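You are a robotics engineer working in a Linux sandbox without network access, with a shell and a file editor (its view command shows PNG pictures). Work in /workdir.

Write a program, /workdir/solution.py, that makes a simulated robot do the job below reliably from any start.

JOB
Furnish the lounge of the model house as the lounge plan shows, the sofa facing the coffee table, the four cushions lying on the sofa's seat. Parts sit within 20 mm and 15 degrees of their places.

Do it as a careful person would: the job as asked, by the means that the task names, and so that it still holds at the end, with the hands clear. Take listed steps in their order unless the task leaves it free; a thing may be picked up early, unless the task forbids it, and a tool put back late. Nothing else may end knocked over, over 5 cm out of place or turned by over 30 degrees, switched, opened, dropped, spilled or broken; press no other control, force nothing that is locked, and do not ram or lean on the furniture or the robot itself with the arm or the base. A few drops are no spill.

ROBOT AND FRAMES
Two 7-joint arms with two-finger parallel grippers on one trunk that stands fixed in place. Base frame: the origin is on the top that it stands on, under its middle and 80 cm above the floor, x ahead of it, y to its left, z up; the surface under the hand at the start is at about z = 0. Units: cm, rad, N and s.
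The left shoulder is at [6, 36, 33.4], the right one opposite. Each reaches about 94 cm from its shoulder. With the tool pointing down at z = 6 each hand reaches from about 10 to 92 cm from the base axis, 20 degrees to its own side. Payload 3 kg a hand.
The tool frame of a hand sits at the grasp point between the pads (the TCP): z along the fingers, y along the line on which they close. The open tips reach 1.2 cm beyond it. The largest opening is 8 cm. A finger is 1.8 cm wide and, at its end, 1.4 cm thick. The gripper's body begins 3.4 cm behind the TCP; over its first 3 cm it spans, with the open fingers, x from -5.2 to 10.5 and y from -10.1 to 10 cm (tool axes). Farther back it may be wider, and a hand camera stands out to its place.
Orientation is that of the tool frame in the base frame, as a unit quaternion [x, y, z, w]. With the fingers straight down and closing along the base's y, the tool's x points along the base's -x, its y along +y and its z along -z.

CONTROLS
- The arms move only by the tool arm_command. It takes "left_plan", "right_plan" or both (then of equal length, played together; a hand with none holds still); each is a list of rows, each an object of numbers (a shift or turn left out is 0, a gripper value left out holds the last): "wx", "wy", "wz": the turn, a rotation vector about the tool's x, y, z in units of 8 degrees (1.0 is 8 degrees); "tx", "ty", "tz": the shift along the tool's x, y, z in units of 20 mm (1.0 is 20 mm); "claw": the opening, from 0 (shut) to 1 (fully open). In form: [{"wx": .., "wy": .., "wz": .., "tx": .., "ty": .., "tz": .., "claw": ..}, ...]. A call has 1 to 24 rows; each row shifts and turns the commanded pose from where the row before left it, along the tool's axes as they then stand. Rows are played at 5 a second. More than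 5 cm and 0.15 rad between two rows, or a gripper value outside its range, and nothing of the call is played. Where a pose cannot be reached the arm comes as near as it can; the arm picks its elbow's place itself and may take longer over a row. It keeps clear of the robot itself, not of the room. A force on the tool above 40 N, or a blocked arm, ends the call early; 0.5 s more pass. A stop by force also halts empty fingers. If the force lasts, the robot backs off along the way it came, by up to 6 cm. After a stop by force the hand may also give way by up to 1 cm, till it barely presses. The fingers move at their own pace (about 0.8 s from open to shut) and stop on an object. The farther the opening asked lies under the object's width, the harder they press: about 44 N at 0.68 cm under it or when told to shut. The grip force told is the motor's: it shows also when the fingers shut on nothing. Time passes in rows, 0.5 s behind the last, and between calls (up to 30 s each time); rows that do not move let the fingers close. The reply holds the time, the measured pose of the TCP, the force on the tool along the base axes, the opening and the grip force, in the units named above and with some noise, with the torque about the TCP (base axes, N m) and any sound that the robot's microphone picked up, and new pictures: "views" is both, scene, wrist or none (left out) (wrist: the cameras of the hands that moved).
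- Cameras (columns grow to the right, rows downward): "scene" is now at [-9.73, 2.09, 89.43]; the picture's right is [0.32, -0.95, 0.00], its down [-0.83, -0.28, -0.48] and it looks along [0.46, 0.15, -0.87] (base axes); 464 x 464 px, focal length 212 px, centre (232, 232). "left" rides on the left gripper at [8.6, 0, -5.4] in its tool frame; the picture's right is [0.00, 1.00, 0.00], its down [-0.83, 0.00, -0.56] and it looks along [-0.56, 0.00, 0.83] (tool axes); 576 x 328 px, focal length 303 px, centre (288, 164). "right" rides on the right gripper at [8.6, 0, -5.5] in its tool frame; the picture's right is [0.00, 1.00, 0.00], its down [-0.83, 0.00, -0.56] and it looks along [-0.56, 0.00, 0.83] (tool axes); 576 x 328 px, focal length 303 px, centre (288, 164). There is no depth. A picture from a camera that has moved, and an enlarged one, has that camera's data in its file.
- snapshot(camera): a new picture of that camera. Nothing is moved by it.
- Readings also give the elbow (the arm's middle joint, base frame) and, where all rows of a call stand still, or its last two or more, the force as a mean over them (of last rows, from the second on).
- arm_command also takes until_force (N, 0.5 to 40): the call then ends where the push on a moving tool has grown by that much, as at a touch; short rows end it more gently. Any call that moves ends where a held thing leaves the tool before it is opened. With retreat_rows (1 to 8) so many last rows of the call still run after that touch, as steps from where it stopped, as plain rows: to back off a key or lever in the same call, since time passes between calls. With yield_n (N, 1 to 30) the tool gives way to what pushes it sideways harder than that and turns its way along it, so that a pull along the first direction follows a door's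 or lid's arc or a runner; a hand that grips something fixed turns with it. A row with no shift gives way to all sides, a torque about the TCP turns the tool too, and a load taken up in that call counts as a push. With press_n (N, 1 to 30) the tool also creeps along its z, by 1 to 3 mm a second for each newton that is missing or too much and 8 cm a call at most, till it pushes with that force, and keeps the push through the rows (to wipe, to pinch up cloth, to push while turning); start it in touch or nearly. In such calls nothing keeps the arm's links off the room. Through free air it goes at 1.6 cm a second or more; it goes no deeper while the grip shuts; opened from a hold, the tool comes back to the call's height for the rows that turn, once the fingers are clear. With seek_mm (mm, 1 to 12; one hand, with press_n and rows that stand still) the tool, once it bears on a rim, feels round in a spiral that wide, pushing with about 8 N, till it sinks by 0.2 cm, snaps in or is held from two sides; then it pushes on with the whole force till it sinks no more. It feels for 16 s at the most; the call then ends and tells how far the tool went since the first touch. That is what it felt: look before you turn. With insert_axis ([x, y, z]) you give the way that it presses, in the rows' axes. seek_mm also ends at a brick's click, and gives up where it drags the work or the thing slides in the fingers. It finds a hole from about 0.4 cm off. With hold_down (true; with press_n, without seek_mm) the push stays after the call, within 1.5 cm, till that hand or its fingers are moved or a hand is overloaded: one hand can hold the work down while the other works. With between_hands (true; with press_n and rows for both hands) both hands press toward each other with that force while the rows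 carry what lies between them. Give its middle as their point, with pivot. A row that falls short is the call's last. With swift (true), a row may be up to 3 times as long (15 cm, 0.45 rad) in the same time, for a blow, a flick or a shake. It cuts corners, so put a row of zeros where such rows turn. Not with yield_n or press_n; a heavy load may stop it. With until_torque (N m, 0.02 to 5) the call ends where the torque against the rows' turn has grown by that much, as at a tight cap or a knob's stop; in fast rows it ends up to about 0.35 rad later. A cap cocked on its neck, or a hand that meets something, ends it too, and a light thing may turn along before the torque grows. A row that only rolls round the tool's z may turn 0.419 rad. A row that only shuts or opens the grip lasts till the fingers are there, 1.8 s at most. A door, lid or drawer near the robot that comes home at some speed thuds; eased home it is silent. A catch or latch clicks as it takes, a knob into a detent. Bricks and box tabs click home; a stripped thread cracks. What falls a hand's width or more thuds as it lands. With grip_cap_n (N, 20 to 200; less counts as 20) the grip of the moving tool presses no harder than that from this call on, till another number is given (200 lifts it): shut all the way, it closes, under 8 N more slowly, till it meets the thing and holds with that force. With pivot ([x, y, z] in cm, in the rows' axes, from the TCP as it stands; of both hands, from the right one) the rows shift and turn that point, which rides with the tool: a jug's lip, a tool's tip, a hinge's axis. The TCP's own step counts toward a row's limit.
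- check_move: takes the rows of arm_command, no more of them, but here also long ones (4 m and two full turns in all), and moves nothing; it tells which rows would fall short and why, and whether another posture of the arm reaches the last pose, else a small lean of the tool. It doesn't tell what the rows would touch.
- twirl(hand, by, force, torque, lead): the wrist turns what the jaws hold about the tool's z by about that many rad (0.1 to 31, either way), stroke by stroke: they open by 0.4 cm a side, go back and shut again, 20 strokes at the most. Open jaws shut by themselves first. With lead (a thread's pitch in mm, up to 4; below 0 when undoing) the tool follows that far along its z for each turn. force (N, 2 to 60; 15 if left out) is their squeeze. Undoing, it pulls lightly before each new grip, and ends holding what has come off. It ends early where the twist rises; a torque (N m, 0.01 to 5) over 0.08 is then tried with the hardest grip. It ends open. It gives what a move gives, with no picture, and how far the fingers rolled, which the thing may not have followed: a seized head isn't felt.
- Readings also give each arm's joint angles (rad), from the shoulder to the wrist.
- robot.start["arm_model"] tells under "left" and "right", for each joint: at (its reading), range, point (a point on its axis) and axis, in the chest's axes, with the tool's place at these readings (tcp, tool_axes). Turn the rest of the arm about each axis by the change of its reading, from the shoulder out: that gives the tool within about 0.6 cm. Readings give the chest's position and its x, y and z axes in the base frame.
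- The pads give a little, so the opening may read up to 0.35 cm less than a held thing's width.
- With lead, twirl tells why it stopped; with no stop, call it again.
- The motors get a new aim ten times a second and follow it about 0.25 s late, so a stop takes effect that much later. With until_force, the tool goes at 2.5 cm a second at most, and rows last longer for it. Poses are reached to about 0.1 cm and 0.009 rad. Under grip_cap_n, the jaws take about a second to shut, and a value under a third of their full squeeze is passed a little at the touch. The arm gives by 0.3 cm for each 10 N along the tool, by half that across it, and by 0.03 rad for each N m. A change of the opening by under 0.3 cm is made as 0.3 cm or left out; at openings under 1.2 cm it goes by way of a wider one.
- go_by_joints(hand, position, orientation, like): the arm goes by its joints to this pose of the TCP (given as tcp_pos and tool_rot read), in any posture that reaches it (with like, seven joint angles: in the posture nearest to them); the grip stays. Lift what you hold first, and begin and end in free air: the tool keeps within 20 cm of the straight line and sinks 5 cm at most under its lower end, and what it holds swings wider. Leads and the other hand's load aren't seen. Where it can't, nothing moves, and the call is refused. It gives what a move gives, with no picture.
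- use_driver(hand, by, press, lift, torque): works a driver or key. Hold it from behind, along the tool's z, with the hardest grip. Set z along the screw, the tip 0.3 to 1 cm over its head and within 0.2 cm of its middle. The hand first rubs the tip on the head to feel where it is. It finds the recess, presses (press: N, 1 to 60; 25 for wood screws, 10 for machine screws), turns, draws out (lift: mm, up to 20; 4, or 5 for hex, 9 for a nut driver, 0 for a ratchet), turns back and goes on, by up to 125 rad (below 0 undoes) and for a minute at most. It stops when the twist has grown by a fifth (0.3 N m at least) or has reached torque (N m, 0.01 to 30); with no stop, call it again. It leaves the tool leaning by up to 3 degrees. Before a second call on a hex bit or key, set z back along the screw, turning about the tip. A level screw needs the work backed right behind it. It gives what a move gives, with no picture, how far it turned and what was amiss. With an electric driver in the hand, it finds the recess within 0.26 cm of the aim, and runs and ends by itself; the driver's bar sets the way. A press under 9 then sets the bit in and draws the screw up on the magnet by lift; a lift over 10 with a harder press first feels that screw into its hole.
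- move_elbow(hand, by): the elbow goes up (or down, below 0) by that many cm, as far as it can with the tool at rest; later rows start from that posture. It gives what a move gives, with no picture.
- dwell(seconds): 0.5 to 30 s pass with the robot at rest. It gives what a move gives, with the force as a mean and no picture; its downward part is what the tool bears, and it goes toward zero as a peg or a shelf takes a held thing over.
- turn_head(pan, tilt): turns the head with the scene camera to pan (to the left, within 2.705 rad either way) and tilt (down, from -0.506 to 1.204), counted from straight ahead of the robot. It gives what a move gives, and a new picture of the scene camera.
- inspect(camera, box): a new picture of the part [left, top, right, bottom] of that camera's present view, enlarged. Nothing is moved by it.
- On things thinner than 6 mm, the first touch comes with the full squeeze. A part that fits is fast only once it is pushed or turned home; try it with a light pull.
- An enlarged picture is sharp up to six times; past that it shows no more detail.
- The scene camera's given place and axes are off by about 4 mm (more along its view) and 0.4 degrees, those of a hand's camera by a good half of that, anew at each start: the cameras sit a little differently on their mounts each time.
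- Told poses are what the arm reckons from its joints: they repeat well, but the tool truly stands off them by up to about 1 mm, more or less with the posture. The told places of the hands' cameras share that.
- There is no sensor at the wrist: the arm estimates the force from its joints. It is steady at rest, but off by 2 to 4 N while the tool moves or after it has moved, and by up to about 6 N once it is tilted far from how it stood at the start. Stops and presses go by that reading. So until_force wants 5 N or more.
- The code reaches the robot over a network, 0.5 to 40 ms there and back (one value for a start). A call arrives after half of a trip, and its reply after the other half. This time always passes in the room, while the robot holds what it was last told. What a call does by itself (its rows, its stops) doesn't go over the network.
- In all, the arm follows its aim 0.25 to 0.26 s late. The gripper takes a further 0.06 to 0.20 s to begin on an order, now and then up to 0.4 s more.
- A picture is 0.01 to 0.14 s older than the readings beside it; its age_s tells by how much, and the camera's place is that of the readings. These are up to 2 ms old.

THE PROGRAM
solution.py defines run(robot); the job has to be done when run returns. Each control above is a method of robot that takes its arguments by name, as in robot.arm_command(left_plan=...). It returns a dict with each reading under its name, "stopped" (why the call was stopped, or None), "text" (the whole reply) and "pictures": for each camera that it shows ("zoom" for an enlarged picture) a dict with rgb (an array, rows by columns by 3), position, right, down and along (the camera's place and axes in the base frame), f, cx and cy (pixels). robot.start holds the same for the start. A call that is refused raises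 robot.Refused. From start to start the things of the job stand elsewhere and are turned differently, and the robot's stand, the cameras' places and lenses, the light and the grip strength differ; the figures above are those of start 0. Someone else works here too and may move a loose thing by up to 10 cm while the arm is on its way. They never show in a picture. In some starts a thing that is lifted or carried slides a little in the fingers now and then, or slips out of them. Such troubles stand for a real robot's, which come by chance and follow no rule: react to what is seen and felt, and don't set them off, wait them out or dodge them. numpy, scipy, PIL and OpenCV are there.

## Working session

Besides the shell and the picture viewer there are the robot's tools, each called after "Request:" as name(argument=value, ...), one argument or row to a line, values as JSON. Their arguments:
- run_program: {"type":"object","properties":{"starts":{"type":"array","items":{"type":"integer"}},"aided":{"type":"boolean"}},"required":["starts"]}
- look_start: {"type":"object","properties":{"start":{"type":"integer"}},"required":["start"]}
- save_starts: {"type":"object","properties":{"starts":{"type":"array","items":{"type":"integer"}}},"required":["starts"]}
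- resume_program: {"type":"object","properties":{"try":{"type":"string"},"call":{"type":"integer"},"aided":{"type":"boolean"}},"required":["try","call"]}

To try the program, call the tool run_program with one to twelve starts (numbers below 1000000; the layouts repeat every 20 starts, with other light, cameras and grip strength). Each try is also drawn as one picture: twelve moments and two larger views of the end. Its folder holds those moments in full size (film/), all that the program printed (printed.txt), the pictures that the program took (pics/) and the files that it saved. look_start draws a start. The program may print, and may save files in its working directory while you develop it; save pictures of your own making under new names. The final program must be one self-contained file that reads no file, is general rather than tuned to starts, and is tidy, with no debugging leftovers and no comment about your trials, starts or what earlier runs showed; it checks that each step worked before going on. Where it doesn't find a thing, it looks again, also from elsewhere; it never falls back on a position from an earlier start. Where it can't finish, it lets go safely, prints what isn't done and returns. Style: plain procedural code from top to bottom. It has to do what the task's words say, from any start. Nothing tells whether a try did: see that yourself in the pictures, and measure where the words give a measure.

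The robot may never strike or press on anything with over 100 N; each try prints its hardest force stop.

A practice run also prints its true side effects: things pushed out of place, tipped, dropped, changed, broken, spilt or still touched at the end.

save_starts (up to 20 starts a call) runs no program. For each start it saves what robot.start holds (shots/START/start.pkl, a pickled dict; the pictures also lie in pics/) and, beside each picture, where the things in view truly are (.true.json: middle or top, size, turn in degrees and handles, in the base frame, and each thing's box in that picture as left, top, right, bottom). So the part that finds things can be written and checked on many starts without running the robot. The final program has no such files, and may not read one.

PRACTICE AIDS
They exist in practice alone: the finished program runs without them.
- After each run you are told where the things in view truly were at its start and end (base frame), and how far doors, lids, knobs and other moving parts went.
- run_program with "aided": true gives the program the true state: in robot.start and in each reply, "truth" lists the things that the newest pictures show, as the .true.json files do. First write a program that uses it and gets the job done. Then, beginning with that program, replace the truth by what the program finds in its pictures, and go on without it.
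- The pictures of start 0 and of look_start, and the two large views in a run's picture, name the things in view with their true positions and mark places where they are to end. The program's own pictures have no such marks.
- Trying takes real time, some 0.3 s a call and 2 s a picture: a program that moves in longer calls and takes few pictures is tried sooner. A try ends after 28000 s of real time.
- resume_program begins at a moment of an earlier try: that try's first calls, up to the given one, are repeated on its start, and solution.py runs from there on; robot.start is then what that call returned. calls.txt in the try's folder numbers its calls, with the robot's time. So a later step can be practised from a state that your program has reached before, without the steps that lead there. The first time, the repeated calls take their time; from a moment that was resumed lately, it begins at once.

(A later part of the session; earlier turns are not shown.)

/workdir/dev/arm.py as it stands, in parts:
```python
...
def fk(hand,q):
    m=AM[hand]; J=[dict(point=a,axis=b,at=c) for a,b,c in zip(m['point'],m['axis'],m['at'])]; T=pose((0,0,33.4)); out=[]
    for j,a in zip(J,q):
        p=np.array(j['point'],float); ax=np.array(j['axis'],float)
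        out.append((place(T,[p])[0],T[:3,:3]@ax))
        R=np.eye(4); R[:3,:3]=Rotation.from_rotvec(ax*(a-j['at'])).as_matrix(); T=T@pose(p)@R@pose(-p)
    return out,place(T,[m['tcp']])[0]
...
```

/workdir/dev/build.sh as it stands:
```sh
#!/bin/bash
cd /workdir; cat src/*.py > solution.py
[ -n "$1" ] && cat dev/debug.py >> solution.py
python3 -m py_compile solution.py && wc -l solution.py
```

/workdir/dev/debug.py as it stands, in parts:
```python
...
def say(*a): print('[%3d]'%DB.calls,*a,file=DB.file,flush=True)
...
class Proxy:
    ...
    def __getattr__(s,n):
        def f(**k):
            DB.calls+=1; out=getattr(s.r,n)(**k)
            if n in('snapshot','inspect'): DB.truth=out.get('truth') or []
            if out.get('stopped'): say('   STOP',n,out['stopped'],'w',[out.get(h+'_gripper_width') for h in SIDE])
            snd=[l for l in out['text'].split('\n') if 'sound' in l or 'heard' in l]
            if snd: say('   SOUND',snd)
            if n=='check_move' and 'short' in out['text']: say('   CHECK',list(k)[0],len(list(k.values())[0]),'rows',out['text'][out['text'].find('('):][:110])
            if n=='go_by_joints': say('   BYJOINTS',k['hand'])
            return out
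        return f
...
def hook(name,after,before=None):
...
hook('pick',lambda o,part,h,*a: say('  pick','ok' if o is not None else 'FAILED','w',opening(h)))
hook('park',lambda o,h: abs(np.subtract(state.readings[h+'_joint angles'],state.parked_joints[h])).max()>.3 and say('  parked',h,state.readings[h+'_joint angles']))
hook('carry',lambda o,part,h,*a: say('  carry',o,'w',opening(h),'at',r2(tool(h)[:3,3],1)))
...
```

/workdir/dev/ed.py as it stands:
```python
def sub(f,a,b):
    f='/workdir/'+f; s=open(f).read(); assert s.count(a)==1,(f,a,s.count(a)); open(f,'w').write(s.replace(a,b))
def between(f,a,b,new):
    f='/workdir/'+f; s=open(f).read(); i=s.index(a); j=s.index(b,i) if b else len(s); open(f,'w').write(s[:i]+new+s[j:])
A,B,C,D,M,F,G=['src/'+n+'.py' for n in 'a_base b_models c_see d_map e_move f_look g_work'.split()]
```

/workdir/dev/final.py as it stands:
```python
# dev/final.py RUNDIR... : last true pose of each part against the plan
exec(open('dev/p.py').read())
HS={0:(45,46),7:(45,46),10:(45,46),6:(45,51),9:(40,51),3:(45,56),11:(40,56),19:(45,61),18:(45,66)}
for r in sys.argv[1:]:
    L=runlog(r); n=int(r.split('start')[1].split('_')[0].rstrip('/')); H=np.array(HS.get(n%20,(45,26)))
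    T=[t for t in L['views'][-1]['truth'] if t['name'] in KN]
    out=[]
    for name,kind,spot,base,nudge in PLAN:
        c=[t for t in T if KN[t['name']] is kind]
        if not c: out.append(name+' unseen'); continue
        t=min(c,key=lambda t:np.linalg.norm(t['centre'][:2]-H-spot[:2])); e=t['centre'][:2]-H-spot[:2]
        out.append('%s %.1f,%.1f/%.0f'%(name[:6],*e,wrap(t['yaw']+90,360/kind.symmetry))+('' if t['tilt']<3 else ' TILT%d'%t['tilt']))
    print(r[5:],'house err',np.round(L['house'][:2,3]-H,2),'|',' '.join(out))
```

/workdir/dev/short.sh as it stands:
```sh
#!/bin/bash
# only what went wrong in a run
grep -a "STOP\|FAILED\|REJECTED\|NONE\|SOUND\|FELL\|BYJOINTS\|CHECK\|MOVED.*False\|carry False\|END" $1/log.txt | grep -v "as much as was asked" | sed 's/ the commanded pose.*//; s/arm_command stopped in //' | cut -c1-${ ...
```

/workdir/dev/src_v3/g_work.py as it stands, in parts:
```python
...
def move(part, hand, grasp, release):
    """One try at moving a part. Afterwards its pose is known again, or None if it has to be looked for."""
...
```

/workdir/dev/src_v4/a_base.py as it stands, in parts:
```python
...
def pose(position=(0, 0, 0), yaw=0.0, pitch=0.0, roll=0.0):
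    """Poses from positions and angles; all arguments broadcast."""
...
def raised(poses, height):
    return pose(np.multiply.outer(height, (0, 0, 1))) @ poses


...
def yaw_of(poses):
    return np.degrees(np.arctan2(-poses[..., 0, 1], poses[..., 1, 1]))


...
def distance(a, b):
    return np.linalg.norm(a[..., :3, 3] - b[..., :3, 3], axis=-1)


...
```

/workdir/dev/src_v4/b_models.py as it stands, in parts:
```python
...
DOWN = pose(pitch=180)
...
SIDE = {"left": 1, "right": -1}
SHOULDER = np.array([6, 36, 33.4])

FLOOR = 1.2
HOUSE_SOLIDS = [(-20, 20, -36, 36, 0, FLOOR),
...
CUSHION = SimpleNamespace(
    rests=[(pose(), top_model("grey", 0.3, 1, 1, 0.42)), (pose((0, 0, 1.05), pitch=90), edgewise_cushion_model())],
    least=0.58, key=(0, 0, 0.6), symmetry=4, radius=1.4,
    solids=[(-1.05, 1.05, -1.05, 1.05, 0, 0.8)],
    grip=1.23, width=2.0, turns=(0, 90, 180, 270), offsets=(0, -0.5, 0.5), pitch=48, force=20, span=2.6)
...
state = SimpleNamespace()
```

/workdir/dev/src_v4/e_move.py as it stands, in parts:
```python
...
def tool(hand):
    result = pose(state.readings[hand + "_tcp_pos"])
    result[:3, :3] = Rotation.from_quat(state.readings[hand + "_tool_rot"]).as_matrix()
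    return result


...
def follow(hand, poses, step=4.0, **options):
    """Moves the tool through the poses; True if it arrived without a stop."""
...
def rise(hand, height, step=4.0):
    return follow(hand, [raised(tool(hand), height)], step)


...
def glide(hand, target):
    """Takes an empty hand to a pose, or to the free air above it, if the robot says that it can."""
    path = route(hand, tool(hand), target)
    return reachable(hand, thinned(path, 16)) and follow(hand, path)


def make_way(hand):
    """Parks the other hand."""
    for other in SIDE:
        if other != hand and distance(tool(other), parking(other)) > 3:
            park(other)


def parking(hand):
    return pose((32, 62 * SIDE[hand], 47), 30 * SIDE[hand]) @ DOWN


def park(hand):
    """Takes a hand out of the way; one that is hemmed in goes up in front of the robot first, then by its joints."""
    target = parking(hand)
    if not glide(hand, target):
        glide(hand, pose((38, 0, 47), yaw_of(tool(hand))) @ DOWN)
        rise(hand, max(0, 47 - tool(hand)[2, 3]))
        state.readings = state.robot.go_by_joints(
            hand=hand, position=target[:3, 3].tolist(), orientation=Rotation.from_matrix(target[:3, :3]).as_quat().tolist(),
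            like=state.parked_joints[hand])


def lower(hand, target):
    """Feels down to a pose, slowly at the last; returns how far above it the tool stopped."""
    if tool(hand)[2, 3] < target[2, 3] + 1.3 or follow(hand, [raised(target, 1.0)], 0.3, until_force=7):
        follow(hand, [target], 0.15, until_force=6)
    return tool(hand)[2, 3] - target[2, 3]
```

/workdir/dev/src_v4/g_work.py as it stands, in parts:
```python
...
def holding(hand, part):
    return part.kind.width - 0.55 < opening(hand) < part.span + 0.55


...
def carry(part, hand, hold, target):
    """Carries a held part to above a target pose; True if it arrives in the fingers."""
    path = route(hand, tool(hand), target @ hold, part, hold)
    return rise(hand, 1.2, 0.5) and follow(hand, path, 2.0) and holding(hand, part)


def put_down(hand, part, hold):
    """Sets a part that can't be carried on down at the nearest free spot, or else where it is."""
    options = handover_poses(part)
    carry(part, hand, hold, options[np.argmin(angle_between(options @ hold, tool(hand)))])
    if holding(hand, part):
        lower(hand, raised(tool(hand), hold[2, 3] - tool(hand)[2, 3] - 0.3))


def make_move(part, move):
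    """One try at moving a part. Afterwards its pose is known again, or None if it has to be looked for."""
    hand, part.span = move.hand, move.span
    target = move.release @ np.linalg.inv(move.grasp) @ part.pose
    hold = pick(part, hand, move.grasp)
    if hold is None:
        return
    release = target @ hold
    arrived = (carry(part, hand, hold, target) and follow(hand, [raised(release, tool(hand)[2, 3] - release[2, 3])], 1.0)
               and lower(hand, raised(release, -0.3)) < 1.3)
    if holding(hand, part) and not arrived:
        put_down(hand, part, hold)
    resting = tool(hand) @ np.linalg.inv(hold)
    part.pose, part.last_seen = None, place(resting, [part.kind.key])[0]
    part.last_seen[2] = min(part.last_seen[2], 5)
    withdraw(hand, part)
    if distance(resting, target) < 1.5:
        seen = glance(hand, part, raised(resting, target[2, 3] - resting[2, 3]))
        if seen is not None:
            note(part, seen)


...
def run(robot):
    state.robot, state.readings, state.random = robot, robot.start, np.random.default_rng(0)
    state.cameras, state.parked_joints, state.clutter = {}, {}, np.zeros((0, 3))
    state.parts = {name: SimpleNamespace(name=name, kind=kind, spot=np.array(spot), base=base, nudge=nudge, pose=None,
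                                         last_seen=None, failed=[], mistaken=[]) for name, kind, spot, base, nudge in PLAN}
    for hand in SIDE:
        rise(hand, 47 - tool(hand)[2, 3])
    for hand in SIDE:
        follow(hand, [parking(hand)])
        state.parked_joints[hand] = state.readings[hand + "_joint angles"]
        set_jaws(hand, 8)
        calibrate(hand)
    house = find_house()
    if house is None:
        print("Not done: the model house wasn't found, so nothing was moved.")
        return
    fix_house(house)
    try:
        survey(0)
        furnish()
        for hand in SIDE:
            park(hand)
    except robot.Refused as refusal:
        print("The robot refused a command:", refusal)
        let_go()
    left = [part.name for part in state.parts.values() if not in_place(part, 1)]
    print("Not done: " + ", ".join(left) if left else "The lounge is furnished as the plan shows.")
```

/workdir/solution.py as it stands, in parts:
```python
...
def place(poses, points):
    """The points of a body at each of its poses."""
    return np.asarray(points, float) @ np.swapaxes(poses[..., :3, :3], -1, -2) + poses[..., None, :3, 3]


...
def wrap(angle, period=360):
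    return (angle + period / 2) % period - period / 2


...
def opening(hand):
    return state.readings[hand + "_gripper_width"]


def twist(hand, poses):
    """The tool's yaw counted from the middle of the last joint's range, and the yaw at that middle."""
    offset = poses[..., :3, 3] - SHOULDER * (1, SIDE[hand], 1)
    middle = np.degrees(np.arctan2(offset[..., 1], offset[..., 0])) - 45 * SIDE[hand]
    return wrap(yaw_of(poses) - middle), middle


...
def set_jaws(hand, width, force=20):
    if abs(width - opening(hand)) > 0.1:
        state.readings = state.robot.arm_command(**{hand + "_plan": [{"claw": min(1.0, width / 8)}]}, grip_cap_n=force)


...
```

```bash
cd /workdir && python3 - <<'E'
exec(open('dev/ed.py').read())
between(M,"def make_way(hand):","def lower(hand, target):",'''def make_way(hand):
    """Parks the other hand, and this one too if its elbow has swung far to one side."""
    for each in SIDE:
        shoulder = SHOULDER * (1, SIDE[each], 1)
        sideways = np.cross((0, 0, 1), tool(each)[:3, 3] - shoulder)
        swung = abs((state.readings[each + "_elbow"] - shoulder) @ sideways) > 12 * np.linalg.norm(sideways)
        if swung or (each != hand and distance(tool(each), parking(each)) > 3):
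            park(each)


def parking(hand):
    return pose((32, 62 * SIDE[hand], 47), 30 * SIDE[hand]) @ DOWN


def park(hand):
    """Takes a hand out of the way and sets its elbow upright; one that is hemmed in goes up in front of the robot first."""
    target = parking(hand)
    if not glide(hand, target):
        glide(hand, pose((38, 0, 47), yaw_of(tool(hand))) @ DOWN)
        rise(hand, max(0, 47 - tool(hand)[2, 3]))
    state.readings = state.robot.go_by_joints(hand=hand, position=target[:3, 3].tolist(), like=PARKED_JOINTS,
                                              orientation=Rotation.from_matrix(target[:3, :3]).as_quat().tolist())


''')
sub(B,"SHOULDER = np.array([6, 36, 33.4])\n","SHOULDER = np.array([6, 36, 33.4])\nPARKED_JOINTS = [-0.79, -0.6, 0.0, 2.29, 0.0, 1.45, -0.26]\n")
sub(G,"state.cameras, state.parked_joints, state.clutter = {}, {}, np.zeros((0, 3))","state.cameras, state.clutter = {}, np.zeros((0, 3))")
sub(G,"""        state.parked_joints[hand] = state.readings[hand + "_joint angles"]\n""","")
sub(G,"""    release = target @ hold
    arrived = (carry(part, hand, hold, target) and follow(hand, [raised(release, tool(hand)[2, 3] - release[2, 3])], 1.0)
               and lower(hand, raised(release, -0.3)) < 1.3)
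    if holding(hand, part) and not arrived:
        put_down(hand, part, hold)
""","""    release = raised(target @ hold, 0 if part.kind is CUSHION else -0.3)
    arrived = (carry(part, hand, hold, target) and follow(hand, [raised(release, tool(hand)[2, 3] - release[2, 3])], 1.0)
               and lower(hand, release) < 1.3)
    if holding(hand, part) and not arrived:
        part.failed.append(move.grasp)
        put_down(hand, part, hold)
""")
sub('dev/debug.py',"hook('park',lambda o,h: abs(np.subtract(state.readings[h+'_joint angles'],state.parked_joints[h])).max()>.3 and say('  parked',h,state.readings[h+'_joint angles']))","hook('park',lambda o,h: abs(np.subtract(state.readings[h+'_joint angles'],PARKED_JOINTS)).max()>.1 and say('  PARKED ODD',h,state.readings[h+'_joint angles']))")
sub('dev/debug.py',"            if n=='go_by_joints': say('   BYJOINTS',k['hand'])\n","            if n=='go_by_joints' and abs(np.subtract(state.readings[k['hand']+'_joint angles'],k['like'])).max()>.9: say('   BYJOINTS',k['hand'],state.readings[k['hand']+'_tcp_pos'],state.readings[k['hand']+'_joint angles'])\n")
E
cat > dev/t2.py <<'E'
exec(open('dev/arm.py').read().split("if __name__")[0])
for h in SIDE:
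  print(fk(h,PARKED_JOINTS)[1])
  for q in ([0.96,-1.47,-0.74,2.17,-0.93,2.14,0.756],[0.618,-1.148,-0.792,2.222,-0.738,1.836,0.511],[-0.093,-0.716,-0.497,2.283,-0.316,1.513,0.061]):
    P=np.array([fk(h,np.array(q)*(1-s)+s*np.array(PARKED_JOINTS))[1] for s in np.linspace(0,1,11)]); print(h,P.min(0).round(1),P.max(0).round(1))
E
python3 dev/t2.py; grep -n "parked_joints" -r dev/*.py src | cut -c1-120
```

```text
[31.98547757 62.21062821 47.08520121]
left [24.8 55.8 47.1] [32.  62.2 56.4]
left [28.3 58.9 46.9] [32.1 62.2 52.8]
left [31.4 61.6 47. ] [32.  62.2 48.1]
[ 31.97660503 -62.22074788  47.08264396]
right [ 24.8 -62.2  47.1] [ 32.  -55.8  56.3]
right [ 28.3 -62.2  46.9] [ 32.  -59.   52.8]
right [ 31.4 -62.2  47. ] [ 32.  -61.7  48.1]
```

```bash
cd /workdir && dev/build.sh debug
```

```text
1163 solution.py
```

Request:
run_program(
  starts=[101,103,107,111,118,119],
  aided=true,
)

```text
start 101: the program ran to its end; ended at 1685 s after 1131 calls; force stops 0; side effects: none; picture: runs/025_start101/film.png
truly, at the start (base frame, cm): miniature grey sofa middle [30.0, 28.0, 3.2], turned 0.0 degrees; miniature console table middle [35.3, -15.0, 1.9], turned -88.0 degrees; miniature floor lamp middle [41.4, -27.3, 4.2], turned -176.0 degrees; miniature coffee table middle [38.8, -21.9, 1.1], turned -77.0 degrees; model house middle [45.0, 26.0, 20.6], turned -90.0 degrees; keep box lid middle [65.6, -35.0, 5.9], turned to -0.0 degrees (shut 0.0, open 105.0); wooden keep box middle [66.0, -35.0, 2.8], turned -90.0 degrees; resin armchair print middle [48.5, -46.1, 2.2], turned 0.0 degrees; floor veneer strip middle [52.0, -35.7, 0.1], turned 2.0 degrees; floor veneer strip middle [52.0, -32.5, 0.1], turned 0.0 degrees; sanding block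 middle [66.0, -48.5, 1.5], turned 0.0 degrees; curing box door middle [51.0, -69.6, 15.2], turned to 0.0 degrees (shut 0.0, open 115.0); miniature armchair middle [48.0, -24.5, 1.8], turned -10.0 degrees; steel drip tray middle [48.5, -49.6, 0.6], turned -90.0 degrees; resin footstool print middle [48.5, -53.6, 1.5], turned 0.0 degrees; soft dusting brush middle [37.5, -39.6, 0.5], turned -1.0 degrees
truly, at the end (base frame, cm): miniature grey sofa middle [43.8, 15.8, 3.2], turned -90.0 degrees; miniature cushion middle [49.7, 17.1, 3.7], turned -180.0 degrees; miniature cushion middle [45.7, 17.0, 3.7], turned 0.0 degrees; miniature cushion middle [41.5, 17.0, 3.7], turned -90.0 degrees; miniature cushion middle [37.8, 17.1, 3.7], turned 180.0 degrees; miniature console table middle [43.7, 9.5, 3.1], turned -90.0 degrees; miniature potted palm middle [47.1, 0.0, 1.8], turned 6.0 degrees; miniature floor lamp middle [54.1, 9.1, 5.4], turned -93.0 degrees; miniature coffee table middle [43.6, 24.1, 2.3], turned -90.0 degrees; curing box door middle [51.0, -69.6, 15.2], turned to 0.0 degrees (shut 0.0, open 115.0); engraver hood middle [38.9, 93.0, 26.3], turned to -0.0 degrees (shut 0.0, open 135.0); grey paint pot lid middle [39.5, -65.0, 5.4], turned -90.0 degrees
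truly, parts that move: keep box lid turns from 0 (shut) to 105 (open) degrees: -0 at the start, -0 to -0 on the way, -0 at the end; curing box door turns from 0 (shut) to 115 (open) degrees: 0 at the start, 0 to 0 on the way, 0 at the end; engraver hood turns from 0 (shut) to 135 (open) degrees: -0 at the start, -0 to -0 on the way, -0 at the end; right work clamp turns from 0 (shut) to 90 (open) degrees: 90 at the start, 90 to 90 on the way, 90 at the end; miniature lamp switch slides from 0 (shut) to 4 (open) mm: 0 at the start, 0 to 0 on the way, -0 at the end
Not done: palm

start 103: the program ran to its end; ended at 699 s after 448 calls; force stops 0; side effects: none; picture: runs/025_start103/film.png
truly, at the start (base frame, cm): miniature grey sofa middle [30.0, 58.0, 3.2], turned 0.0 degrees; miniature console table middle [35.3, 14.4, 1.9], turned -84.0 degrees; miniature floor lamp middle [30.5, -5.2, 4.2], turned 108.0 degrees; miniature coffee table middle [39.9, 5.1, 1.1], turned -80.0 degrees; miniature box tree middle [59.7, 46.3, 12.8], turned -90.0 degrees; keep box lid middle [65.6, -5.0, 5.9], turned to -0.0 degrees (shut 0.0, open 105.0); model house middle [45.0, 56.0, 20.6], turned -90.0 degrees; miniature log middle [58.9, 47.8, 4.7], turned -90.0 degrees; miniature log middle [58.7, 47.0, 4.4], turned -90.0 degrees; miniature log middle [59.0, 48.5, 4.4], turned -90.0 degrees; wooden keep box middle [66.0, -5.0, 2.8], turned -90.0 degrees; miniature log middle [58.7, 48.4, 3.5], turned -90.0 degrees; miniature log middle [58.9, 49.0, 3.4], turned -90.0 degrees; miniature log middle [59.0, 46.5, 3.4], turned -90.0 degrees; floor veneer strip middle [52.0, -2.5, 0.1], turned 0.0 degrees; miniature armchair middle [48.0, 5.5, 1.8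], turned -10.0 degrees
truly, at the end (base frame, cm): miniature grey sofa middle [43.9, 45.8, 3.2], turned -90.0 degrees; miniature cushion middle [38.0, 47.3, 3.7], turned -90.0 degrees; miniature cushion middle [46.0, 47.3, 3.7], turned 90.0 degrees; miniature cushion middle [41.7, 47.4, 3.7], turned 90.0 degrees; miniature cushion middle [49.4, 47.2, 3.7], turned -180.0 degrees; miniature console table middle [44.0, 39.7, 3.1], turned -90.0 degrees; miniature potted palm middle [47.3, 39.6, 6.0], turned -92.0 degrees; miniature floor lamp middle [54.1, 39.3, 5.4], turned -92.0 degrees; miniature coffee table middle [44.0, 54.3, 2.3], turned -90.0 degrees; curing box door middle [51.0, -39.6, 15.2], turned to 0.0 degrees (shut 0.0, open 115.0); miniature dining chair middle [39.0, 70.8, 3.5], turned -90.0 degrees
truly, parts that move: keep box lid turns from 0 (shut) to 105 (open) degrees: -0 at the start, -0 to -0 on the way, -0 at the end; curing box door turns from 0 (shut) to 115 (open) degrees: 0 at the start, 0 to 0 on the way, 0 at the end; curing box start button slides from 0 (shut) to 3 (open) mm: -0 at the start, -0 to -0 on the way, -0 at the end; miniature lamp switch slides from 0 (shut) to 4 (open) mm: 0 at the start, 0 to 0 on the way, 0 at the end
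The lounge is furnished as the plan shows.

start 107: the program ran to its end; ended at 754 s after 509 calls; force stops 1, the hardest at 40 N; side effects: none; picture: runs/025_start107/film.png
truly, at the start (base frame, cm): miniature grey sofa middle [30.0, 48.0, 3.2], turned 0.0 degrees; miniature console table middle [35.5, 5.6, 1.9], turned -90.0 degrees; miniature floor lamp middle [24.5, -0.6, 4.2], turned 58.0 degrees; miniature coffee table middle [33.8, 0.3, 1.1], turned -101.0 degrees; keep box lid middle [65.6, -15.0, 5.9], turned to -0.0 degrees (shut 0.0, open 105.0); miniature box tree middle [59.7, 36.3, 12.8], turned -90.0 degrees; wooden keep box middle [66.0, -15.0, 2.8], turned -90.0 degrees; miniature armchair middle [48.0, -4.5, 1.8], turned -10.0 degrees; floor veneer strip middle [52.0, -12.5, 0.1], turned 0.0 degrees; floor veneer strip middle [52.0, -15.7, 0.1], turned 2.0 degrees; miniature rug middle [62.4, 1.2, 0.1], its own corners [[55.4, 6.7, 0.1], [55.3, -3.2, 0.1], [69.2, -4.0, 0.1], [69.3, 5.8, 0.1]], 100% lying open; miniature armchair middle [47.5, 3.5, 1.8], turned 5.0 degrees; model house middle [45.0, 46.0, 20.6], turned -90.0 degrees; resin armchair print middle [48.5, -26.1, 2.2], turned 0.0 degrees; sanding block middle [66.0, -28.5, 1.5], turned 0.0 degrees; miniature log middle [58.9, 37.8, 4.7], turned -90.0 degrees
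truly, at the end (base frame, cm): miniature grey sofa middle [44.0, 35.7, 3.2], turned -90.0 degrees; miniature cushion middle [49.7, 37.0, 3.7], turned 90.0 degrees; miniature cushion middle [46.1, 37.2, 3.7], turned 179.0 degrees; miniature cushion middle [41.9, 37.0, 3.7], turned 89.0 degrees; miniature cushion middle [38.2, 37.1, 3.7], turned -90.0 degrees; miniature console table middle [44.1, 29.5, 3.1], turned -90.0 degrees; miniature potted palm middle [47.7, 29.8, 6.0], turned -83.0 degrees; miniature floor lamp middle [54.2, 29.2, 5.4], turned -89.0 degrees; miniature coffee table middle [44.1, 44.0, 2.3], turned -90.0 degrees; curing box door middle [51.0, -49.6, 15.2], turned to 0.0 degrees (shut 0.0, open 115.0); miniature dining table middle [42.8, 64.4, 3.4], turned -90.0 degrees; miniature dining chair middle [39.0, 60.8, 3.5], turned -90.0 degrees; miniature dining chair middle [42.4, 61.0, 3.5], turned -90.0 degrees
truly, parts that move: keep box lid turns from 0 (shut) to 105 (open) degrees: -0 at the start, -0 to -0 on the way, -0 at the end; curing box door turns from 0 (shut) to 115 (open) degrees: 0 at the start, 0 to 0 on the way, 0 at the end; miniature lamp switch slides from 0 (shut) to 4 (open) mm: 0 at the start, 0 to 0 on the way, -0 at the end
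The lounge is furnished as the plan shows.

start 111: the program ran to its end; ended at 781 s after 510 calls; force stops 0; side effects: none; picture: runs/025_start111/film.png
truly, at the start (base frame, cm): miniature grey sofa middle [25.0, 58.0, 3.2], turned 0.0 degrees; miniature console table middle [29.5, 15.3, 1.9], turned -105.0 degrees; miniature floor lamp middle [34.5, -5.3, 4.2], turned -74.0 degrees; miniature coffee table middle [35.0, 5.5, 1.1], turned -80.0 degrees; miniature box tree middle [54.7, 46.3, 12.8], turned -90.0 degrees; model house middle [40.0, 56.0, 20.6], turned -90.0 degrees; miniature log middle [53.9, 47.8, 4.7], turned -90.0 degrees; miniature log middle [53.7, 47.0, 4.4], turned -90.0 degrees; miniature log middle [54.0, 48.5, 4.4], turned -90.0 degrees; miniature log middle [53.7, 48.4, 3.5], turned -90.0 degrees; miniature log middle [54.0, 46.5, 3.4], turned -90.0 degrees; miniature log middle [53.9, 49.0, 3.4], turned -90.0 degrees; keep box lid middle [60.6, -5.0, 5.9], turned to -0.0 degrees (shut 0.0, open 105.0); miniature armchair middle [43.0, 5.5, 1.8], turned -10.0 degrees; miniature dining chair middle [40.9, 70.9, 3.5], turned -91.0 degrees; miniature armchair middle [42.5, 13.5, 1.8], turned 5.0 degrees
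truly, at the end (base frame, cm): miniature grey sofa middle [39.1, 46.0, 3.2], turned -91.0 degrees; miniature cushion middle [44.6, 47.4, 3.7], turned 0.0 degrees; miniature cushion middle [40.9, 47.3, 3.7], turned 180.0 degrees; miniature cushion middle [36.9, 47.3, 3.7], turned 90.0 degrees; miniature cushion middle [33.1, 47.3, 3.7], turned 90.0 degrees; miniature console table middle [39.1, 39.6, 3.1], turned -90.0 degrees; miniature potted palm middle [42.5, 39.7, 6.0], turned -90.0 degrees; miniature floor lamp middle [49.2, 39.2, 5.4], turned -94.0 degrees; miniature coffee table middle [39.0, 54.3, 2.3], turned 90.0 degrees; curing box door middle [46.0, -39.6, 15.2], turned to 0.0 degrees (shut 0.0, open 115.0); miniature dining table middle [37.8, 74.4, 3.4], turned -90.0 degrees; model house middle [40.0, 56.0, 20.6], turned -90.0 degrees; miniature dining chair middle [34.0, 70.8, 3.5], turned -90.0 degrees; miniature dining chair middle [37.4, 71.0, 3.5], turned -90.0 degrees
truly, parts that move: keep box lid turns from 0 (shut) to 105 (open) degrees: -0 at the start, -0 to -0 on the way, -0 at the end; curing box door turns from 0 (shut) to 115 (open) degrees: 0 at the start, 0 to 0 on the way, 0 at the end; miniature lamp switch slides from 0 (shut) to 4 (open) mm: 0 at the start, 0 to 0 on the way, 0 at the end; curing time dial turns from -60 (shut) to 60 (open) degrees: -60 at the start, -60 to -60 on the way, -60 at the end; curing box start button slides from 0 (shut) to 3 (open) mm: -0 at the start, -0 to -0 on the way, -0 at the end
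The lounge is furnished as the plan shows.

start 118: the program ran to its end; ended at 718 s after 456 calls; force stops 0; side effects: none; picture: runs/025_start118/film.png
truly, at the start (base frame, cm): miniature grey sofa middle [30.0, 68.0, 3.2], turned 0.0 degrees; miniature console table middle [35.8, 24.7, 1.9], turned -85.0 degrees; miniature coffee table middle [33.3, 18.5, 1.1], turned -89.0 degrees; keep box lid middle [65.6, 5.0, 5.9], turned to -0.0 degrees (shut 0.0, open 105.0); miniature box tree middle [59.7, 56.3, 12.8], turned -90.0 degrees; wooden keep box middle [66.0, 5.0, 2.8], turned -90.0 degrees; floor veneer strip middle [52.9, 8.2, 0.1], turned 3.0 degrees; miniature armchair middle [48.0, 15.5, 1.8], turned -10.0 degrees; floor veneer strip middle [52.0, 4.3, 0.1], turned 2.0 degrees; model house middle [45.0, 66.0, 20.6], turned -90.0 degrees; resin armchair print middle [48.5, -6.1, 2.2], turned 0.0 degrees; miniature rug middle [62.4, 21.2, 0.1], its own corners [[55.4, 26.6, 0.1], [55.4, 16.8, 0.1], [69.2, 16.0, 0.1], [69.3, 25.8, 0.1]], 100% lying open; miniature armchair middle [47.5, 23.5, 1.8], turned 5.0 degrees; miniature log middle [58.9, 57.8, 4.7], turned -90.0 degrees; miniature log middle [58.7, 57.0, 4.4], turned -90.0 degrees; miniature log middle [59.0, 58.5, 4.4], turned -90.0 degrees
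truly, at the end (base frame, cm): miniature grey sofa middle [44.1, 55.8, 3.2], turned -90.0 degrees; miniature cushion middle [38.2, 57.2, 3.7], turned 90.0 degrees; miniature cushion middle [42.0, 57.2, 3.7], turned -91.0 degrees; miniature cushion middle [46.0, 57.1, 3.7], turned 0.0 degrees; miniature cushion middle [49.8, 57.2, 3.7], turned 0.0 degrees; miniature console table middle [44.1, 49.6, 3.1], turned 90.0 degrees; miniature potted palm middle [47.6, 49.5, 6.0], turned -83.0 degrees; miniature floor lamp middle [54.4, 49.1, 5.4], turned -98.0 degrees; miniature coffee table middle [44.2, 64.3, 2.3], turned 89.0 degrees; miniature box tree middle [59.7, 56.3, 12.8], turned -90.0 degrees
truly, parts that move: keep box lid turns from 0 (shut) to 105 (open) degrees: -0 at the start, -0 to -0 on the way, -0 at the end; miniature lamp switch slides from 0 (shut) to 4 (open) mm: 0 at the start, 0 to 0 on the way, 0 at the end; curing box door turns from 0 (shut) to 115 (open) degrees: 0 at the start, 0 to 0 on the way, 0 at the end; curing time dial turns from -60 (shut) to 60 (open) degrees: -60 at the start, -60 to -60 on the way, -60 at the end; curing box start button slides from 0 (shut) to 3 (open) mm: -0 at the start, -0 to -0 on the way, -0 at the end
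The lounge is furnished as the plan shows.

start 119: the program ran to its end; ended at 725 s after 489 calls; force stops 0; side effects: none; picture: runs/025_start119/film.png
truly, at the start (base frame, cm): miniature grey sofa middle [30.0, 63.0, 3.2], turned 0.0 degrees; miniature console table middle [32.6, 18.2, 1.9], turned -109.0 degrees; miniature floor lamp middle [32.2, 0.7, 4.2], turned -175.0 degrees; miniature coffee table middle [40.8, 8.0, 1.1], turned 12.0 degrees; miniature box tree middle [59.7, 51.3, 12.8], turned -90.0 degrees; keep box lid middle [65.6, 0.0, 5.9], turned to -0.0 degrees (shut 0.0, open 105.0); model house middle [45.0, 61.0, 20.6], turned -90.0 degrees; wooden keep box middle [66.0, 0.0, 2.8], turned -90.0 degrees; miniature armchair middle [48.0, 10.5, 1.8], turned -10.0 degrees; miniature log middle [58.9, 52.8, 4.7], turned -90.0 degrees; floor veneer strip middle [52.0, 2.5, 0.1], turned 0.0 degrees; floor veneer strip middle [52.0, -0.7, 0.1], turned 2.0 degrees; miniature log middle [58.7, 52.0, 4.4], turned -90.0 degrees; miniature log middle [59.0, 53.5, 4.4], turned -90.0 degrees; resin armchair print middle [48.5, -11.1, 2.2], turned 0.0 degrees; miniature log middle [58.9, 54.0, 3.4], turned -90.0 degrees
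truly, at the end (base frame, cm): miniature grey sofa middle [44.1, 50.7, 3.2], turned -90.0 degrees; miniature cushion middle [49.7, 51.9, 3.7], turned 180.0 degrees; miniature cushion middle [46.1, 52.2, 3.7], turned -89.0 degrees; miniature cushion middle [42.0, 52.2, 3.7], turned -180.0 degrees; miniature cushion middle [38.3, 52.0, 3.7], turned 91.0 degrees; miniature console table middle [43.9, 44.5, 3.1], turned -90.0 degrees; miniature potted palm middle [47.5, 44.4, 6.0], turned -88.0 degrees; miniature floor lamp middle [54.2, 44.1, 5.4], turned -91.0 degrees; miniature coffee table middle [44.1, 59.0, 2.3], turned 90.0 degrees
truly, parts that move: keep box lid turns from 0 (shut) to 105 (open) degrees: -0 at the start, -0 to -0 on the way, -0 at the end; miniature lamp switch slides from 0 (shut) to 4 (open) mm: 0 at the start, 0 to 0 on the way, 0 at the end; curing box door turns from 0 (shut) to 115 (open) degrees: 0 at the start, 0 to 0 on the way, 0 at the end
The lounge is furnished as the plan shows.
```

```bash
cd /workdir; python3 dev/final.py runs/025_start{103,107,111,118,119}; for s in 103 107 111 118 119; do echo == $s; dev/short.sh runs/025_start$s; grep -a "DEBUGERR\|ODD" runs/025_start$s/log.txt | head -3; done
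```

```text
025_start103 house err [-0.08  0.06] | lamp -0.1,0.1/-2 sofa -0.1,0.3/0 coffee 0.0,0.1/0 back b -0.4,1.0/0 back g 0.0,1.1/0 front  -0.3,1.2/0 front  -0.2,1.1/0 consol 0.0,-0.7/0 palm -0.2,-0.8/-2
025_start107 house err [ 0.17 -0.06] | lamp -0.0,0.0/1 sofa 0.0,0.2/0 coffee 0.1,-0.2/0 back b -0.1,0.8/0 back g 0.1,1.0/-1 front  -0.1,0.8/-1 front  0.0,0.9/0 consol 0.1,-0.9/0 palm 0.2,-0.6/7
025_start111 house err [-0.13  0.09] | lamp -0.0,0.0/-4 sofa 0.1,0.5/-1 coffee 0.0,0.1/0 back b -0.2,1.2/0 back g -0.1,1.1/0 front  -0.1,1.1/0 front  -0.1,1.1/0 consol 0.1,-0.8/0 palm 0.0,-0.7/0
025_start118 house err [0.07 0.02] | lamp 0.1,-0.1/-8 sofa 0.1,0.3/0 coffee 0.2,0.1/-1 back b -0.0,1.0/0 back g 0.0,0.9/0 front  0.0,1.0/-1 front  0.0,1.0/0 consol 0.1,-0.8/0 palm 0.1,-0.9/7
025_start119 house err [ 0.04 -0.08] | lamp -0.0,-0.1/-1 sofa 0.1,0.2/0 coffee 0.1,-0.2/0 back b -0.1,0.7/0 back g 0.1,1.0/1 front  0.0,1.0/0 front  0.1,0.8/1 consol -0.1,-0.9/0 palm 0.0,-1.0/2
== 103
[197] MOVED back blue cushion False t=390 clock 302
[267] MOVED back grey cushion False t=504 clock 414
[448] END t=791 cpu=91
== 107
[121]    FELL SHORT right [30.4, 27.6, 20.6] of [30.2, 43.9, 15.2] elbows [-1.92, 28.3, 64.09] [9.09, -15.4, 58.61] q [-1.578, -0.449, 2.773, 1.934, 0
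[121]   pick FAILED w 8.02
[121] MOVED sofa False t=245 clock 186
[125]    BYJOINTS right [32.09, -61.92, 47.1] [-2.222, 1.422, 2.382, 2.176, -0.908, 2.096, 0.726]
[157] MOVED sofa False t=311 clock 248
[198]  plan coffee table direct/via [16.3, 20.6] NONE
[208]  plan back blue cushion direct/via [12.0, 12.3, 16.8] NONE
[418]    STOP row 7 (left hand): the force on the tool passed its limit at 40 N (the readings are from after the stop);
[458] MOVED back blue cushion False t=760 clock 685
[509] END t=832 cpu=100
== 111
[ 12]    BYJOINTS right [32.01, -61.97, 47.07] [0.192, -0.838, -0.658, 2.262, -0.469, 1.597, 0.22]
[125] MOVED sofa False t=273 clock 195
[180]   pick FAILED w 8.0
[180] MOVED coffee table False t=349 clock 263
[253] MOVED back blue cushion False t=491 clock 386
[329] MOVED back grey cushion False t=608 clock 504
[507]    BYJOINTS left [31.83, 62.14, 46.89] [-2.454, 1.22, 2.347, 2.213, -0.782, 1.895, 0.569]
[510] END t=892 cpu=98
== 118
[ 12]    BYJOINTS right [31.94, -62.13, 47.04] [0.113, -0.794, -0.62, 2.264, -0.429, 1.574, 0.18]
[199] MOVED back blue cushion False t=422 clock 315
[214]    BYJOINTS right [31.83, -61.94, 46.94] [0.229, -0.86, -0.674, 2.262, -0.496, 1.618, 0.253]
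[302] MOVED front grey cushion False t=589 clock 479
[456] END t=829 cpu=96
== 119
[162]    BYJOINTS left [31.97, 62.04, 47.0] [-1.772, -0.845, 0.661, 2.265, 0.478, 1.597, -0.759]
[172]  plan back blue cushion direct/via [15.3, 18.0, 15.1] NONE
[227]   pick FAILED w 7.94
[227] MOVED front grey cushion False t=435 clock 336
[250]   pick FAILED w 8.0
[250] MOVED front grey cushion False t=466 clock 369
[294]  plan front blue cushion direct/via [15.3, 12.0, 17.0] NONE
[436] MOVED front blue cushion False t=756 clock 652
[489] END t=835 cpu=102
```

```bash
cd /workdir && N=14 dev/short.sh runs/025_start101; n=$(grep -an "plan palm" runs/025_start101/log.txt | head -1 | cut -d: -f1); tail -n +$((n-2)) runs/025_start101/log.txt | grep -v "as much as" | grep -a "palm\|pick\|carry\|lower\|STOP\|SOUND" | head -50 | cut -c1-170
```

```text
[185]  plan back blue cushion direct/via [16.8, 14.9, 13.6] NONE
[189]    BYJOINTS left [31.79, 62.06, 47.03] [-2.321, 1.337, 2.361, 2.192, -0.855, 2.016, 0.661]
[228]    CHECK left_plan 4 rows (row 4: the arm would meet the other arm; short by 7.4 cm and 0.0 rad; no clear posture reaches the last pose 
[239]    CHECK left_plan 21 rows (row 5: the arm would meet the other arm; short by 3.8 cm and 0.209 rad; another posture of the arm reaches th
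[240]    CHECK left_plan 21 rows (row 5: the arm would meet the other arm; short by 2.4 cm and 0.14 rad; another posture of the arm reaches the
[241]    CHECK left_plan 21 rows (row 6: the arm would meet the other arm; short by 2.2 cm and 0.0 rad; another posture of the arm reaches the 
[241]  plan front grey cushion direct/via [9.1, 14.5, 17.4] NONE
[253]    CHECK left_plan 23 rows (row 5: the arm would meet the other arm; short by 2.4 cm and 0.209 rad; another posture of the arm reaches th
[254]    CHECK left_plan 23 rows (row 6: the arm would meet the other arm; short by 1.6 cm and 0.436 rad; another posture of the arm reaches th
[255]    CHECK left_plan 20 rows (row 5: the arm would meet the other arm; short by 3.3 cm and 0.192 rad; another posture of the arm reaches th
[256]    CHECK left_plan 23 rows (row 6: the arm would meet the other arm; short by 0.8 cm and 0.105 rad; another posture of the arm reaches th
[257]    CHECK left_plan 23 rows (row 6: the arm would meet the other arm; short by 1.9 cm and 0.541 rad; another posture of the arm reaches th
[258]    CHECK left_plan 23 rows (row 6: the arm would meet the other arm; short by 1.8 cm and 0.768 rad; another posture of the arm reaches th
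[259]    CHECK left_plan 23 rows (row 5: the arm would meet the other arm; short by 2.4 cm and 0.209 rad; another posture of the arm reaches th
[341]    search potted palm 0.84 err -0.01,-0.07,-0.05 yaw -2 lean 0/0; 0.40
[342]  plan palm direct/via [1.6, 4.5, 9.4] right pick [47.0, -30.7, 1.4] yaw 108 lean 0 drop [47.3, 9.6, 6.2] yaw 15 lean 0
[345]   glance palm #75 0.78 err -0.10,0.01,-0.05 yaw -3 lean 0/0 
[349]   lower stop -0.03 F [0.4, 1.7, 0.0]
[350]   pick ok w 1.64
[353]   carry True w 1.64 at [47.4, 9.6, 7.9]
[356]   lower stop 0.25 F [0.0, 0.6, -1.9]
[362]   glance palm #76 0.63 err -0.66,0.30,0.45 yaw 37 lean 0/79 
[362] MOVED palm False t=657 clock 558
[372]    search potted palm 0.86 err 0.10,-0.09,0.05 yaw 168 lean 75/79; 0.86
[376]  plan palm direct/via [8.1, 25.6, 15.6] left pick [46.8, 9.7, 6.3] yaw -55 lean 27 drop [41.4, 0.4, 2.7] yaw -45 lean 48
[380]   glance palm #81 0.65 err 0.06,-0.17,0.05 yaw 180 lean 75/79 
[384]   lower stop 0.05 F [-1.9, 2.3, 2.8]
[385]   pick ok w 1.84
[387]   carry True w 1.84 at [41.5, 0.5, 12.8]
[391]   lower stop 0.34 F [-1.1, 0.9, -1.1]
[397]   glance palm #82 0.48 err 0.44,0.30,0.45 yaw -155 lean 0/79 REJECTED
[397] MOVED palm False t=713 clock 615
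[407]    search potted palm 0.88 err -0.18,-0.11,0.03 yaw 176 lean 75/79; 0.58
[408]  plan palm direct/via [250.9, 25.3, 22.9] left ASKEW pick [39.4, 1.5, 2.6] yaw 180 lean 12 drop [30.9, 7.0, 2.6] yaw -90 lean 12
[412]   glance palm #87 0.79 err 0.36,0.04,0.03 yaw 169 lean 75/79 
[416]   lower stop 0.04 F [-1.3, 1.0, -0.3]
[417]   pick ok w 2.04
[420]   carry True w 2.04 at [30.8, 7.1, 4.2]
[423]   lower stop 0.29 F [-0.4, 1.2, 0.1]
[429]   glance palm #88 0.77 err 0.02,0.40,0.03 yaw 167 lean 75/79 
[429] MOVED palm False t=760 clock 663
[439]    search potted palm 0.86 err -0.13,-0.10,0.03 yaw 177 lean 75/79; 0.59
[440]  plan palm direct/via [250.8, 263.5, 21.7] left ASKEW pick [30.7, 6.7, 2.6] yaw -90 lean 0 drop [46.9, -0.0, 2.6] yaw -0 lean 0
[443]   glance palm #93 0.76 err 0.04,0.15,0.03 yaw 178 lean 75/79 
[447]   lower stop -0.01 F [0.4, 1.7, 0.1]
[448]   pick ok w 2.04
[451]   carry True w 2.04 at [46.9, 0.0, 4.2]
[454]   lower stop 0.28 F [0.2, 1.1, 0.6]
[460]   glance palm #94 0.78 err -0.09,0.03,0.03 yaw 165 lean 75/79 
[460] MOVED palm False t=809 clock 710
[487]  plan back blue cushion direct/via [15.9, 9.9, 12.3] right pick [25.4, -13.8, 1.4] yaw 53 lean 12 drop [37.9, -18.1, 1.4] yaw 45 lean 12
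[494]   lower stop 0.01 F [-0.4, -1.1, -0.4]
[495]   pick ok w 1.92
[497]   carry True w 1.92 at [37.9, -18.0, 2.9]
[500]   lower stop 0.03 F [2.1, 1.2, -1.8]
[520]  plan back blue cushion direct/via [3.7, 7.2, 12.2] left pick [37.9, -18.1, 1.2] yaw -45 lean 0 drop [49.6, 17.1, 4.5] yaw 0 lean 0
[528]   lower stop 0.13 F [-0.3, 0.3, -0.1]
[529]   pick ok w 1.92
[532]   carry True w 1.92 at [49.7, 17.0, 7.9]
[535]   lower stop -0.01 F [-0.6, -0.3, -1.3]
[639]    search potted palm 0.89 err -0.19,-0.08,0.03 yaw 171 lean 75/79; 0.55
[643]  plan palm direct/via [10.7, 13.5, 14.8] left pick [46.9, -0.4, 2.7] yaw -93 lean 51 drop [37.9, -16.3, 1.6] yaw -90 lean 24
[647]   glance palm #123 0.89 err -0.02,0.17,0.03 yaw 176 lean 75/79 
[652]   lower stop 1.52 F [0.0, -0.7, 1.0]
```

```bash
cd /workdir && awk -F'[][]' '$2>=395 && $2<=426' runs/025_start107/log.txt | grep -v "search" | cut -c1-200; echo; awk -F'[][]' '$2>=108 && $2<=128' runs/025_start107/log.txt | cut -c1-250; echo;  awk -F'[][]' '$2>=185 && $2<=241' runs/025_start101/log.txt | grep -v "search\|as much" | cut -c1-170
```

```text
[403]  scan [33.9, 0.3, 2.1] 2.0 0 views [88, 89, 90, 91]
[404]  plan coffee table direct/via [0.4, 3.4] left pick [33.9, 0.3, 2.0] yaw -11 lean 0 drop [44.2, 44.1, 3.2] yaw -0 lean 0
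[407]   glance coffee table #92 0.96 err 0.04,0.03,-0.05 yaw 0 lean 0/0 
[411]   lower stop -0.12 F [-1.1, 1.6, 0.9]
[412]   pick ok w 3.72
[415]   carry True w 3.72 at [44.2, 44.2, 4.6]
[418]    STOP arm_command stopped in row 7 (left hand): the force on the tool passed its limit at 40 N (the readings are from after the stop); the commanded pose is now the measured one w [3.72, 8.02]
[418]   lower stop 0.38 F [-1.1, -0.4, 0.3]
[424]   glance coffee table #93 0.92 err 0.08,0.06,-0.05 yaw 0 lean 0/0 
[424] MOVED coffee table True t=714 clock 635

[114]  scan [30.2, 48.2, 4.2] 1.0 0 views [30, 31, 32, 33]
[114]    search grey sofa 0.88 err 0.17,-0.12,-0.05 yaw -0 lean 0/0; 0.85
[118]  plan sofa direct/via [8.8, 11.4] right pick [30.2, 43.9, 3.1] yaw 90 lean 24 drop [40.1, 35.8, 3.1] yaw -0 lean 24
[121]    FELL SHORT right [30.4, 27.6, 20.6] of [30.2, 43.9, 15.2] elbows [-1.92, 28.3, 64.09] [9.09, -15.4, 58.61] q [-1.578, -0.449, 2.773, 1.934, 0.215, 0.482, 0.023] ['right hand out of reach, approached as far as the arm can: row 3 (row 3: the a
[121]   pick FAILED w 8.02
[121] MOVED sofa False t=245 clock 186
[125]    BYJOINTS right [32.09, -61.92, 47.1] [-2.222, 1.422, 2.382, 2.176, -0.908, 2.096, 0.726]

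[185]  scan [25.4, -13.8, 0.6] 2.0 0 views [42, 43, 44, 45]
[185]  plan back blue cushion direct/via [16.8, 14.9, 13.6] NONE
[189]    BYJOINTS left [31.79, 62.06, 47.03] [-2.321, 1.337, 2.361, 2.192, -0.855, 2.016, 0.661]
[199]  scan [42.5, -31.8, 0.6] 2.0 0 views [46, 47, 48, 49]
[200]  plan back grey cushion direct/via [4.9, 9.2, 13.5] right pick [42.5, -31.8, 1.4] yaw 31 lean 12 drop [45.7, 17.1, 4.7] yaw 90 lean 12
[203]   glance back grey cushion #50 0.84 err 0.01,0.02,0.00 yaw -1 lean 0/0 
[207]   lower stop 0.05 F [-0.3, 0.1, -0.9]
[208]   pick ok w 1.92
[211]   carry True w 1.92 at [45.6, 17.2, 12.2]
[214]   lower stop -0.03 F [-0.5, 0.5, -1.9]
[220]   glance back grey cushion #51 0.82 err -0.04,0.14,-0.00 yaw -1 lean 0/0 
[220] MOVED back grey cushion True t=443 clock 357
[228]    CHECK left_plan 4 rows (row 4: the arm would meet the other arm; short by 7.4 cm and 0.0 rad; no clear posture reaches the last pose 
[238]  scan [19.7, -24.8, 0.6] 2.0 0 views [52, 53, 54, 55]
[239]    CHECK left_plan 21 rows (row 5: the arm would meet the other arm; short by 3.8 cm and 0.209 rad; another posture of the arm reaches th
[240]    CHECK left_plan 21 rows (row 5: the arm would meet the other arm; short by 2.4 cm and 0.14 rad; another posture of the arm reaches the
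[241]    CHECK left_plan 21 rows (row 6: the arm would meet the other arm; short by 2.2 cm and 0.0 rad; another posture of the arm reaches the 
[241]  plan front grey cushion direct/via [9.1, 14.5, 17.4] NONE
```

```bash
cd /workdir && awk -F'[][]' '$2>=643' runs/025_start101/log.txt | grep -a "palm\|pick\|carry\|lower\|SOUND" | grep -av "search" | head -42 | cut -c1-150
```

```text
[643]  plan palm direct/via [10.7, 13.5, 14.8] left pick [46.9, -0.4, 2.7] yaw -93 lean 51 drop [37.9, -16.3, 1.6] yaw -90 lean 24
[647]   glance palm #123 0.89 err -0.02,0.17,0.03 yaw 176 lean 75/79 
[652]   lower stop 1.52 F [0.0, -0.7, 1.0]
[656]   pick FAILED w 8.0
[656] MOVED palm False t=1070 clock 918
[667]  plan palm direct/via [10.7, 13.5, 14.8] left pick [46.9, -0.3, 2.7] yaw -93 lean 51 drop [37.9, -16.3, 1.6] yaw -90 lean 24
[670]   glance palm #128 0.88 err -0.03,0.19,0.03 yaw 176 lean 75/79 
[675]   lower stop 1.37 F [0.4, 0.2, -1.0]
[679]   pick FAILED w 8.0
[679] MOVED palm False t=1105 clock 956
[690]  plan palm direct/via [10.7, 13.5, 14.8] left pick [46.9, -0.4, 2.7] yaw -92 lean 51 drop [37.9, -16.3, 1.6] yaw -90 lean 24
[693]   glance palm #133 0.89 err -0.02,0.15,0.03 yaw 175 lean 75/79 
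[698]   lower stop 1.56 F [0.6, -1.1, 0.1]
[702]   pick FAILED w 8.0
[702] MOVED palm False t=1141 clock 994
[713]  plan palm direct/via [10.8, 13.5, 14.8] left pick [46.9, -0.3, 2.7] yaw -92 lean 51 drop [37.9, -16.3, 1.6] yaw -90 lean 24
[716]   glance palm #138 0.89 err -0.03,0.19,0.03 yaw 175 lean 75/79 
[721]   lower stop 1.45 F [0.7, 0.6, 0.6]
[725]   pick FAILED w 7.96
[725] MOVED palm False t=1177 clock 1031
[755]  plan front grey cushion direct/via [5.0, 8.0, 12.5] left pick [19.8, -24.6, 1.4] yaw -178 lean 12 drop [41.6, 17.0, 4.7] yaw 180 lean 12
[762]   lower stop 0.05 F [0.1, 0.7, 0.3]
[763]   pick ok w 1.92
[766]   carry True w 1.92 at [41.6, 16.9, 8.0]
[769]   lower stop -0.02 F [-1.1, 0.8, 0.1]
[795]  plan front blue cushion direct/via [3.9, 6.9, 11.7] left pick [25.5, -22.1, 1.2] yaw -82 lean 0 drop [37.8, 17.0, 4.5] yaw -0 lean 0
[803]   lower stop 0.05 F [-1.2, 0.9, -0.1]
[804]   pick ok w 1.92
[807]   carry True w 1.92 at [37.9, 17.1, 7.6]
[810]   lower stop 0.01 F [0.8, -0.7, -0.9]
[827]  plan palm direct/via [10.7, 13.5, 14.8] left pick [46.9, -0.3, 2.7] yaw -93 lean 51 drop [37.9, -16.3, 1.6] yaw -90 lean 24
[830]   glance palm #159 0.88 err -0.03,0.19,0.03 yaw 176 lean 75/79 
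[835]   lower stop 1.57 F [0.4, 1.0, 0.6]
[839]   pick FAILED w 8.0
[839] MOVED palm False t=1366 clock 1219
[850]  plan palm direct/via [10.7, 13.5, 14.8] left pick [46.9, -0.4, 2.7] yaw -93 lean 51 drop [37.9, -16.3, 1.6] yaw -90 lean 24
[853]   glance palm #164 0.89 err -0.03,0.18,0.03 yaw 175 lean 75/79 
[858]   lower stop 1.69 F [0.9, 0.9, -1.3]
[862]   pick FAILED w 7.96
[862] MOVED palm False t=1398 clock 1256
[873]  plan palm direct/via [10.7, 13.5, 14.8] left pick [46.9, -0.4, 2.7] yaw -92 lean 51 drop [37.9, -16.3, 1.6] yaw -90 lean 24
[876]   glance palm #169 0.89 err -0.03,0.16,0.03 yaw 174 lean 75/79 
```

```bash
cd /workdir && cat > dev/exp_palm.py <<'E'

import pickle
def run(robot):
    state.robot, state.readings = robot, robot.start
    out=open('log.txt','w')
    for hand in SIDE: rise(hand, 47 - tool(hand)[2, 3])
    for hand in SIDE: follow(hand, [parking(hand)])
    hand='left'
    def truth():
        T=robot.snapshot(camera=hand)['truth']; c=[t for t in T if 'palm' in t['name']]
        return c[0] if c else None
    for y in (15,-5):
        follow(hand,[pose((33,y,35),-45,pitch=15)@DOWN]); t=truth()
        if t: break
    print(t,file=out)
    for turn in range(0,180,10):
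        if t is None or t['tilt']>20: break
        p=pose((*t['centre'][:2],0),t['yaw']+90)
        g=min([p@pose((0,0,1.35),turn+k)@DOWN for k in (0,180)],key=lambda g:abs(twist(hand,g)[0]))
        if turn==0: follow(hand,[raised(g,20)])
        mid=twist(hand,g)[1]; ys=np.linspace(sum(twist(hand,tool(hand))),sum(twist(hand,g)),5)
        follow(hand,[pose((*g[:2,3],10),y)@DOWN for y in ys]); set_jaws(hand,2.9); follow(hand,[raised(g,2)],2); follow(hand,[g],.3)
        set_jaws(hand,0,20); w=opening(hand); follow(hand,[raised(g,1.5)],.5); b=truth()
        lower(hand,raised(g,-.3)); set_jaws(hand,max(opening(hand),1.9)+.55); rise(hand,2.5,.7); rise(hand,6,2); set_jaws(hand,8); c=truth()
        def d(x): return 'none' if x is None else 'off %s dyaw %.0f tilt %s'%(np.round(place(np.linalg.inv(g@DOWN),[x['centre']])[0],2),wrap(x['yaw']-t['yaw']),x['tilt'])
        print(turn,'w',w,'| held',d(b),'| after',d(c),file=out,flush=True); t=c
E
cat src/*.py dev/exp_palm.py > solution.py
```

```text
(no output)
```

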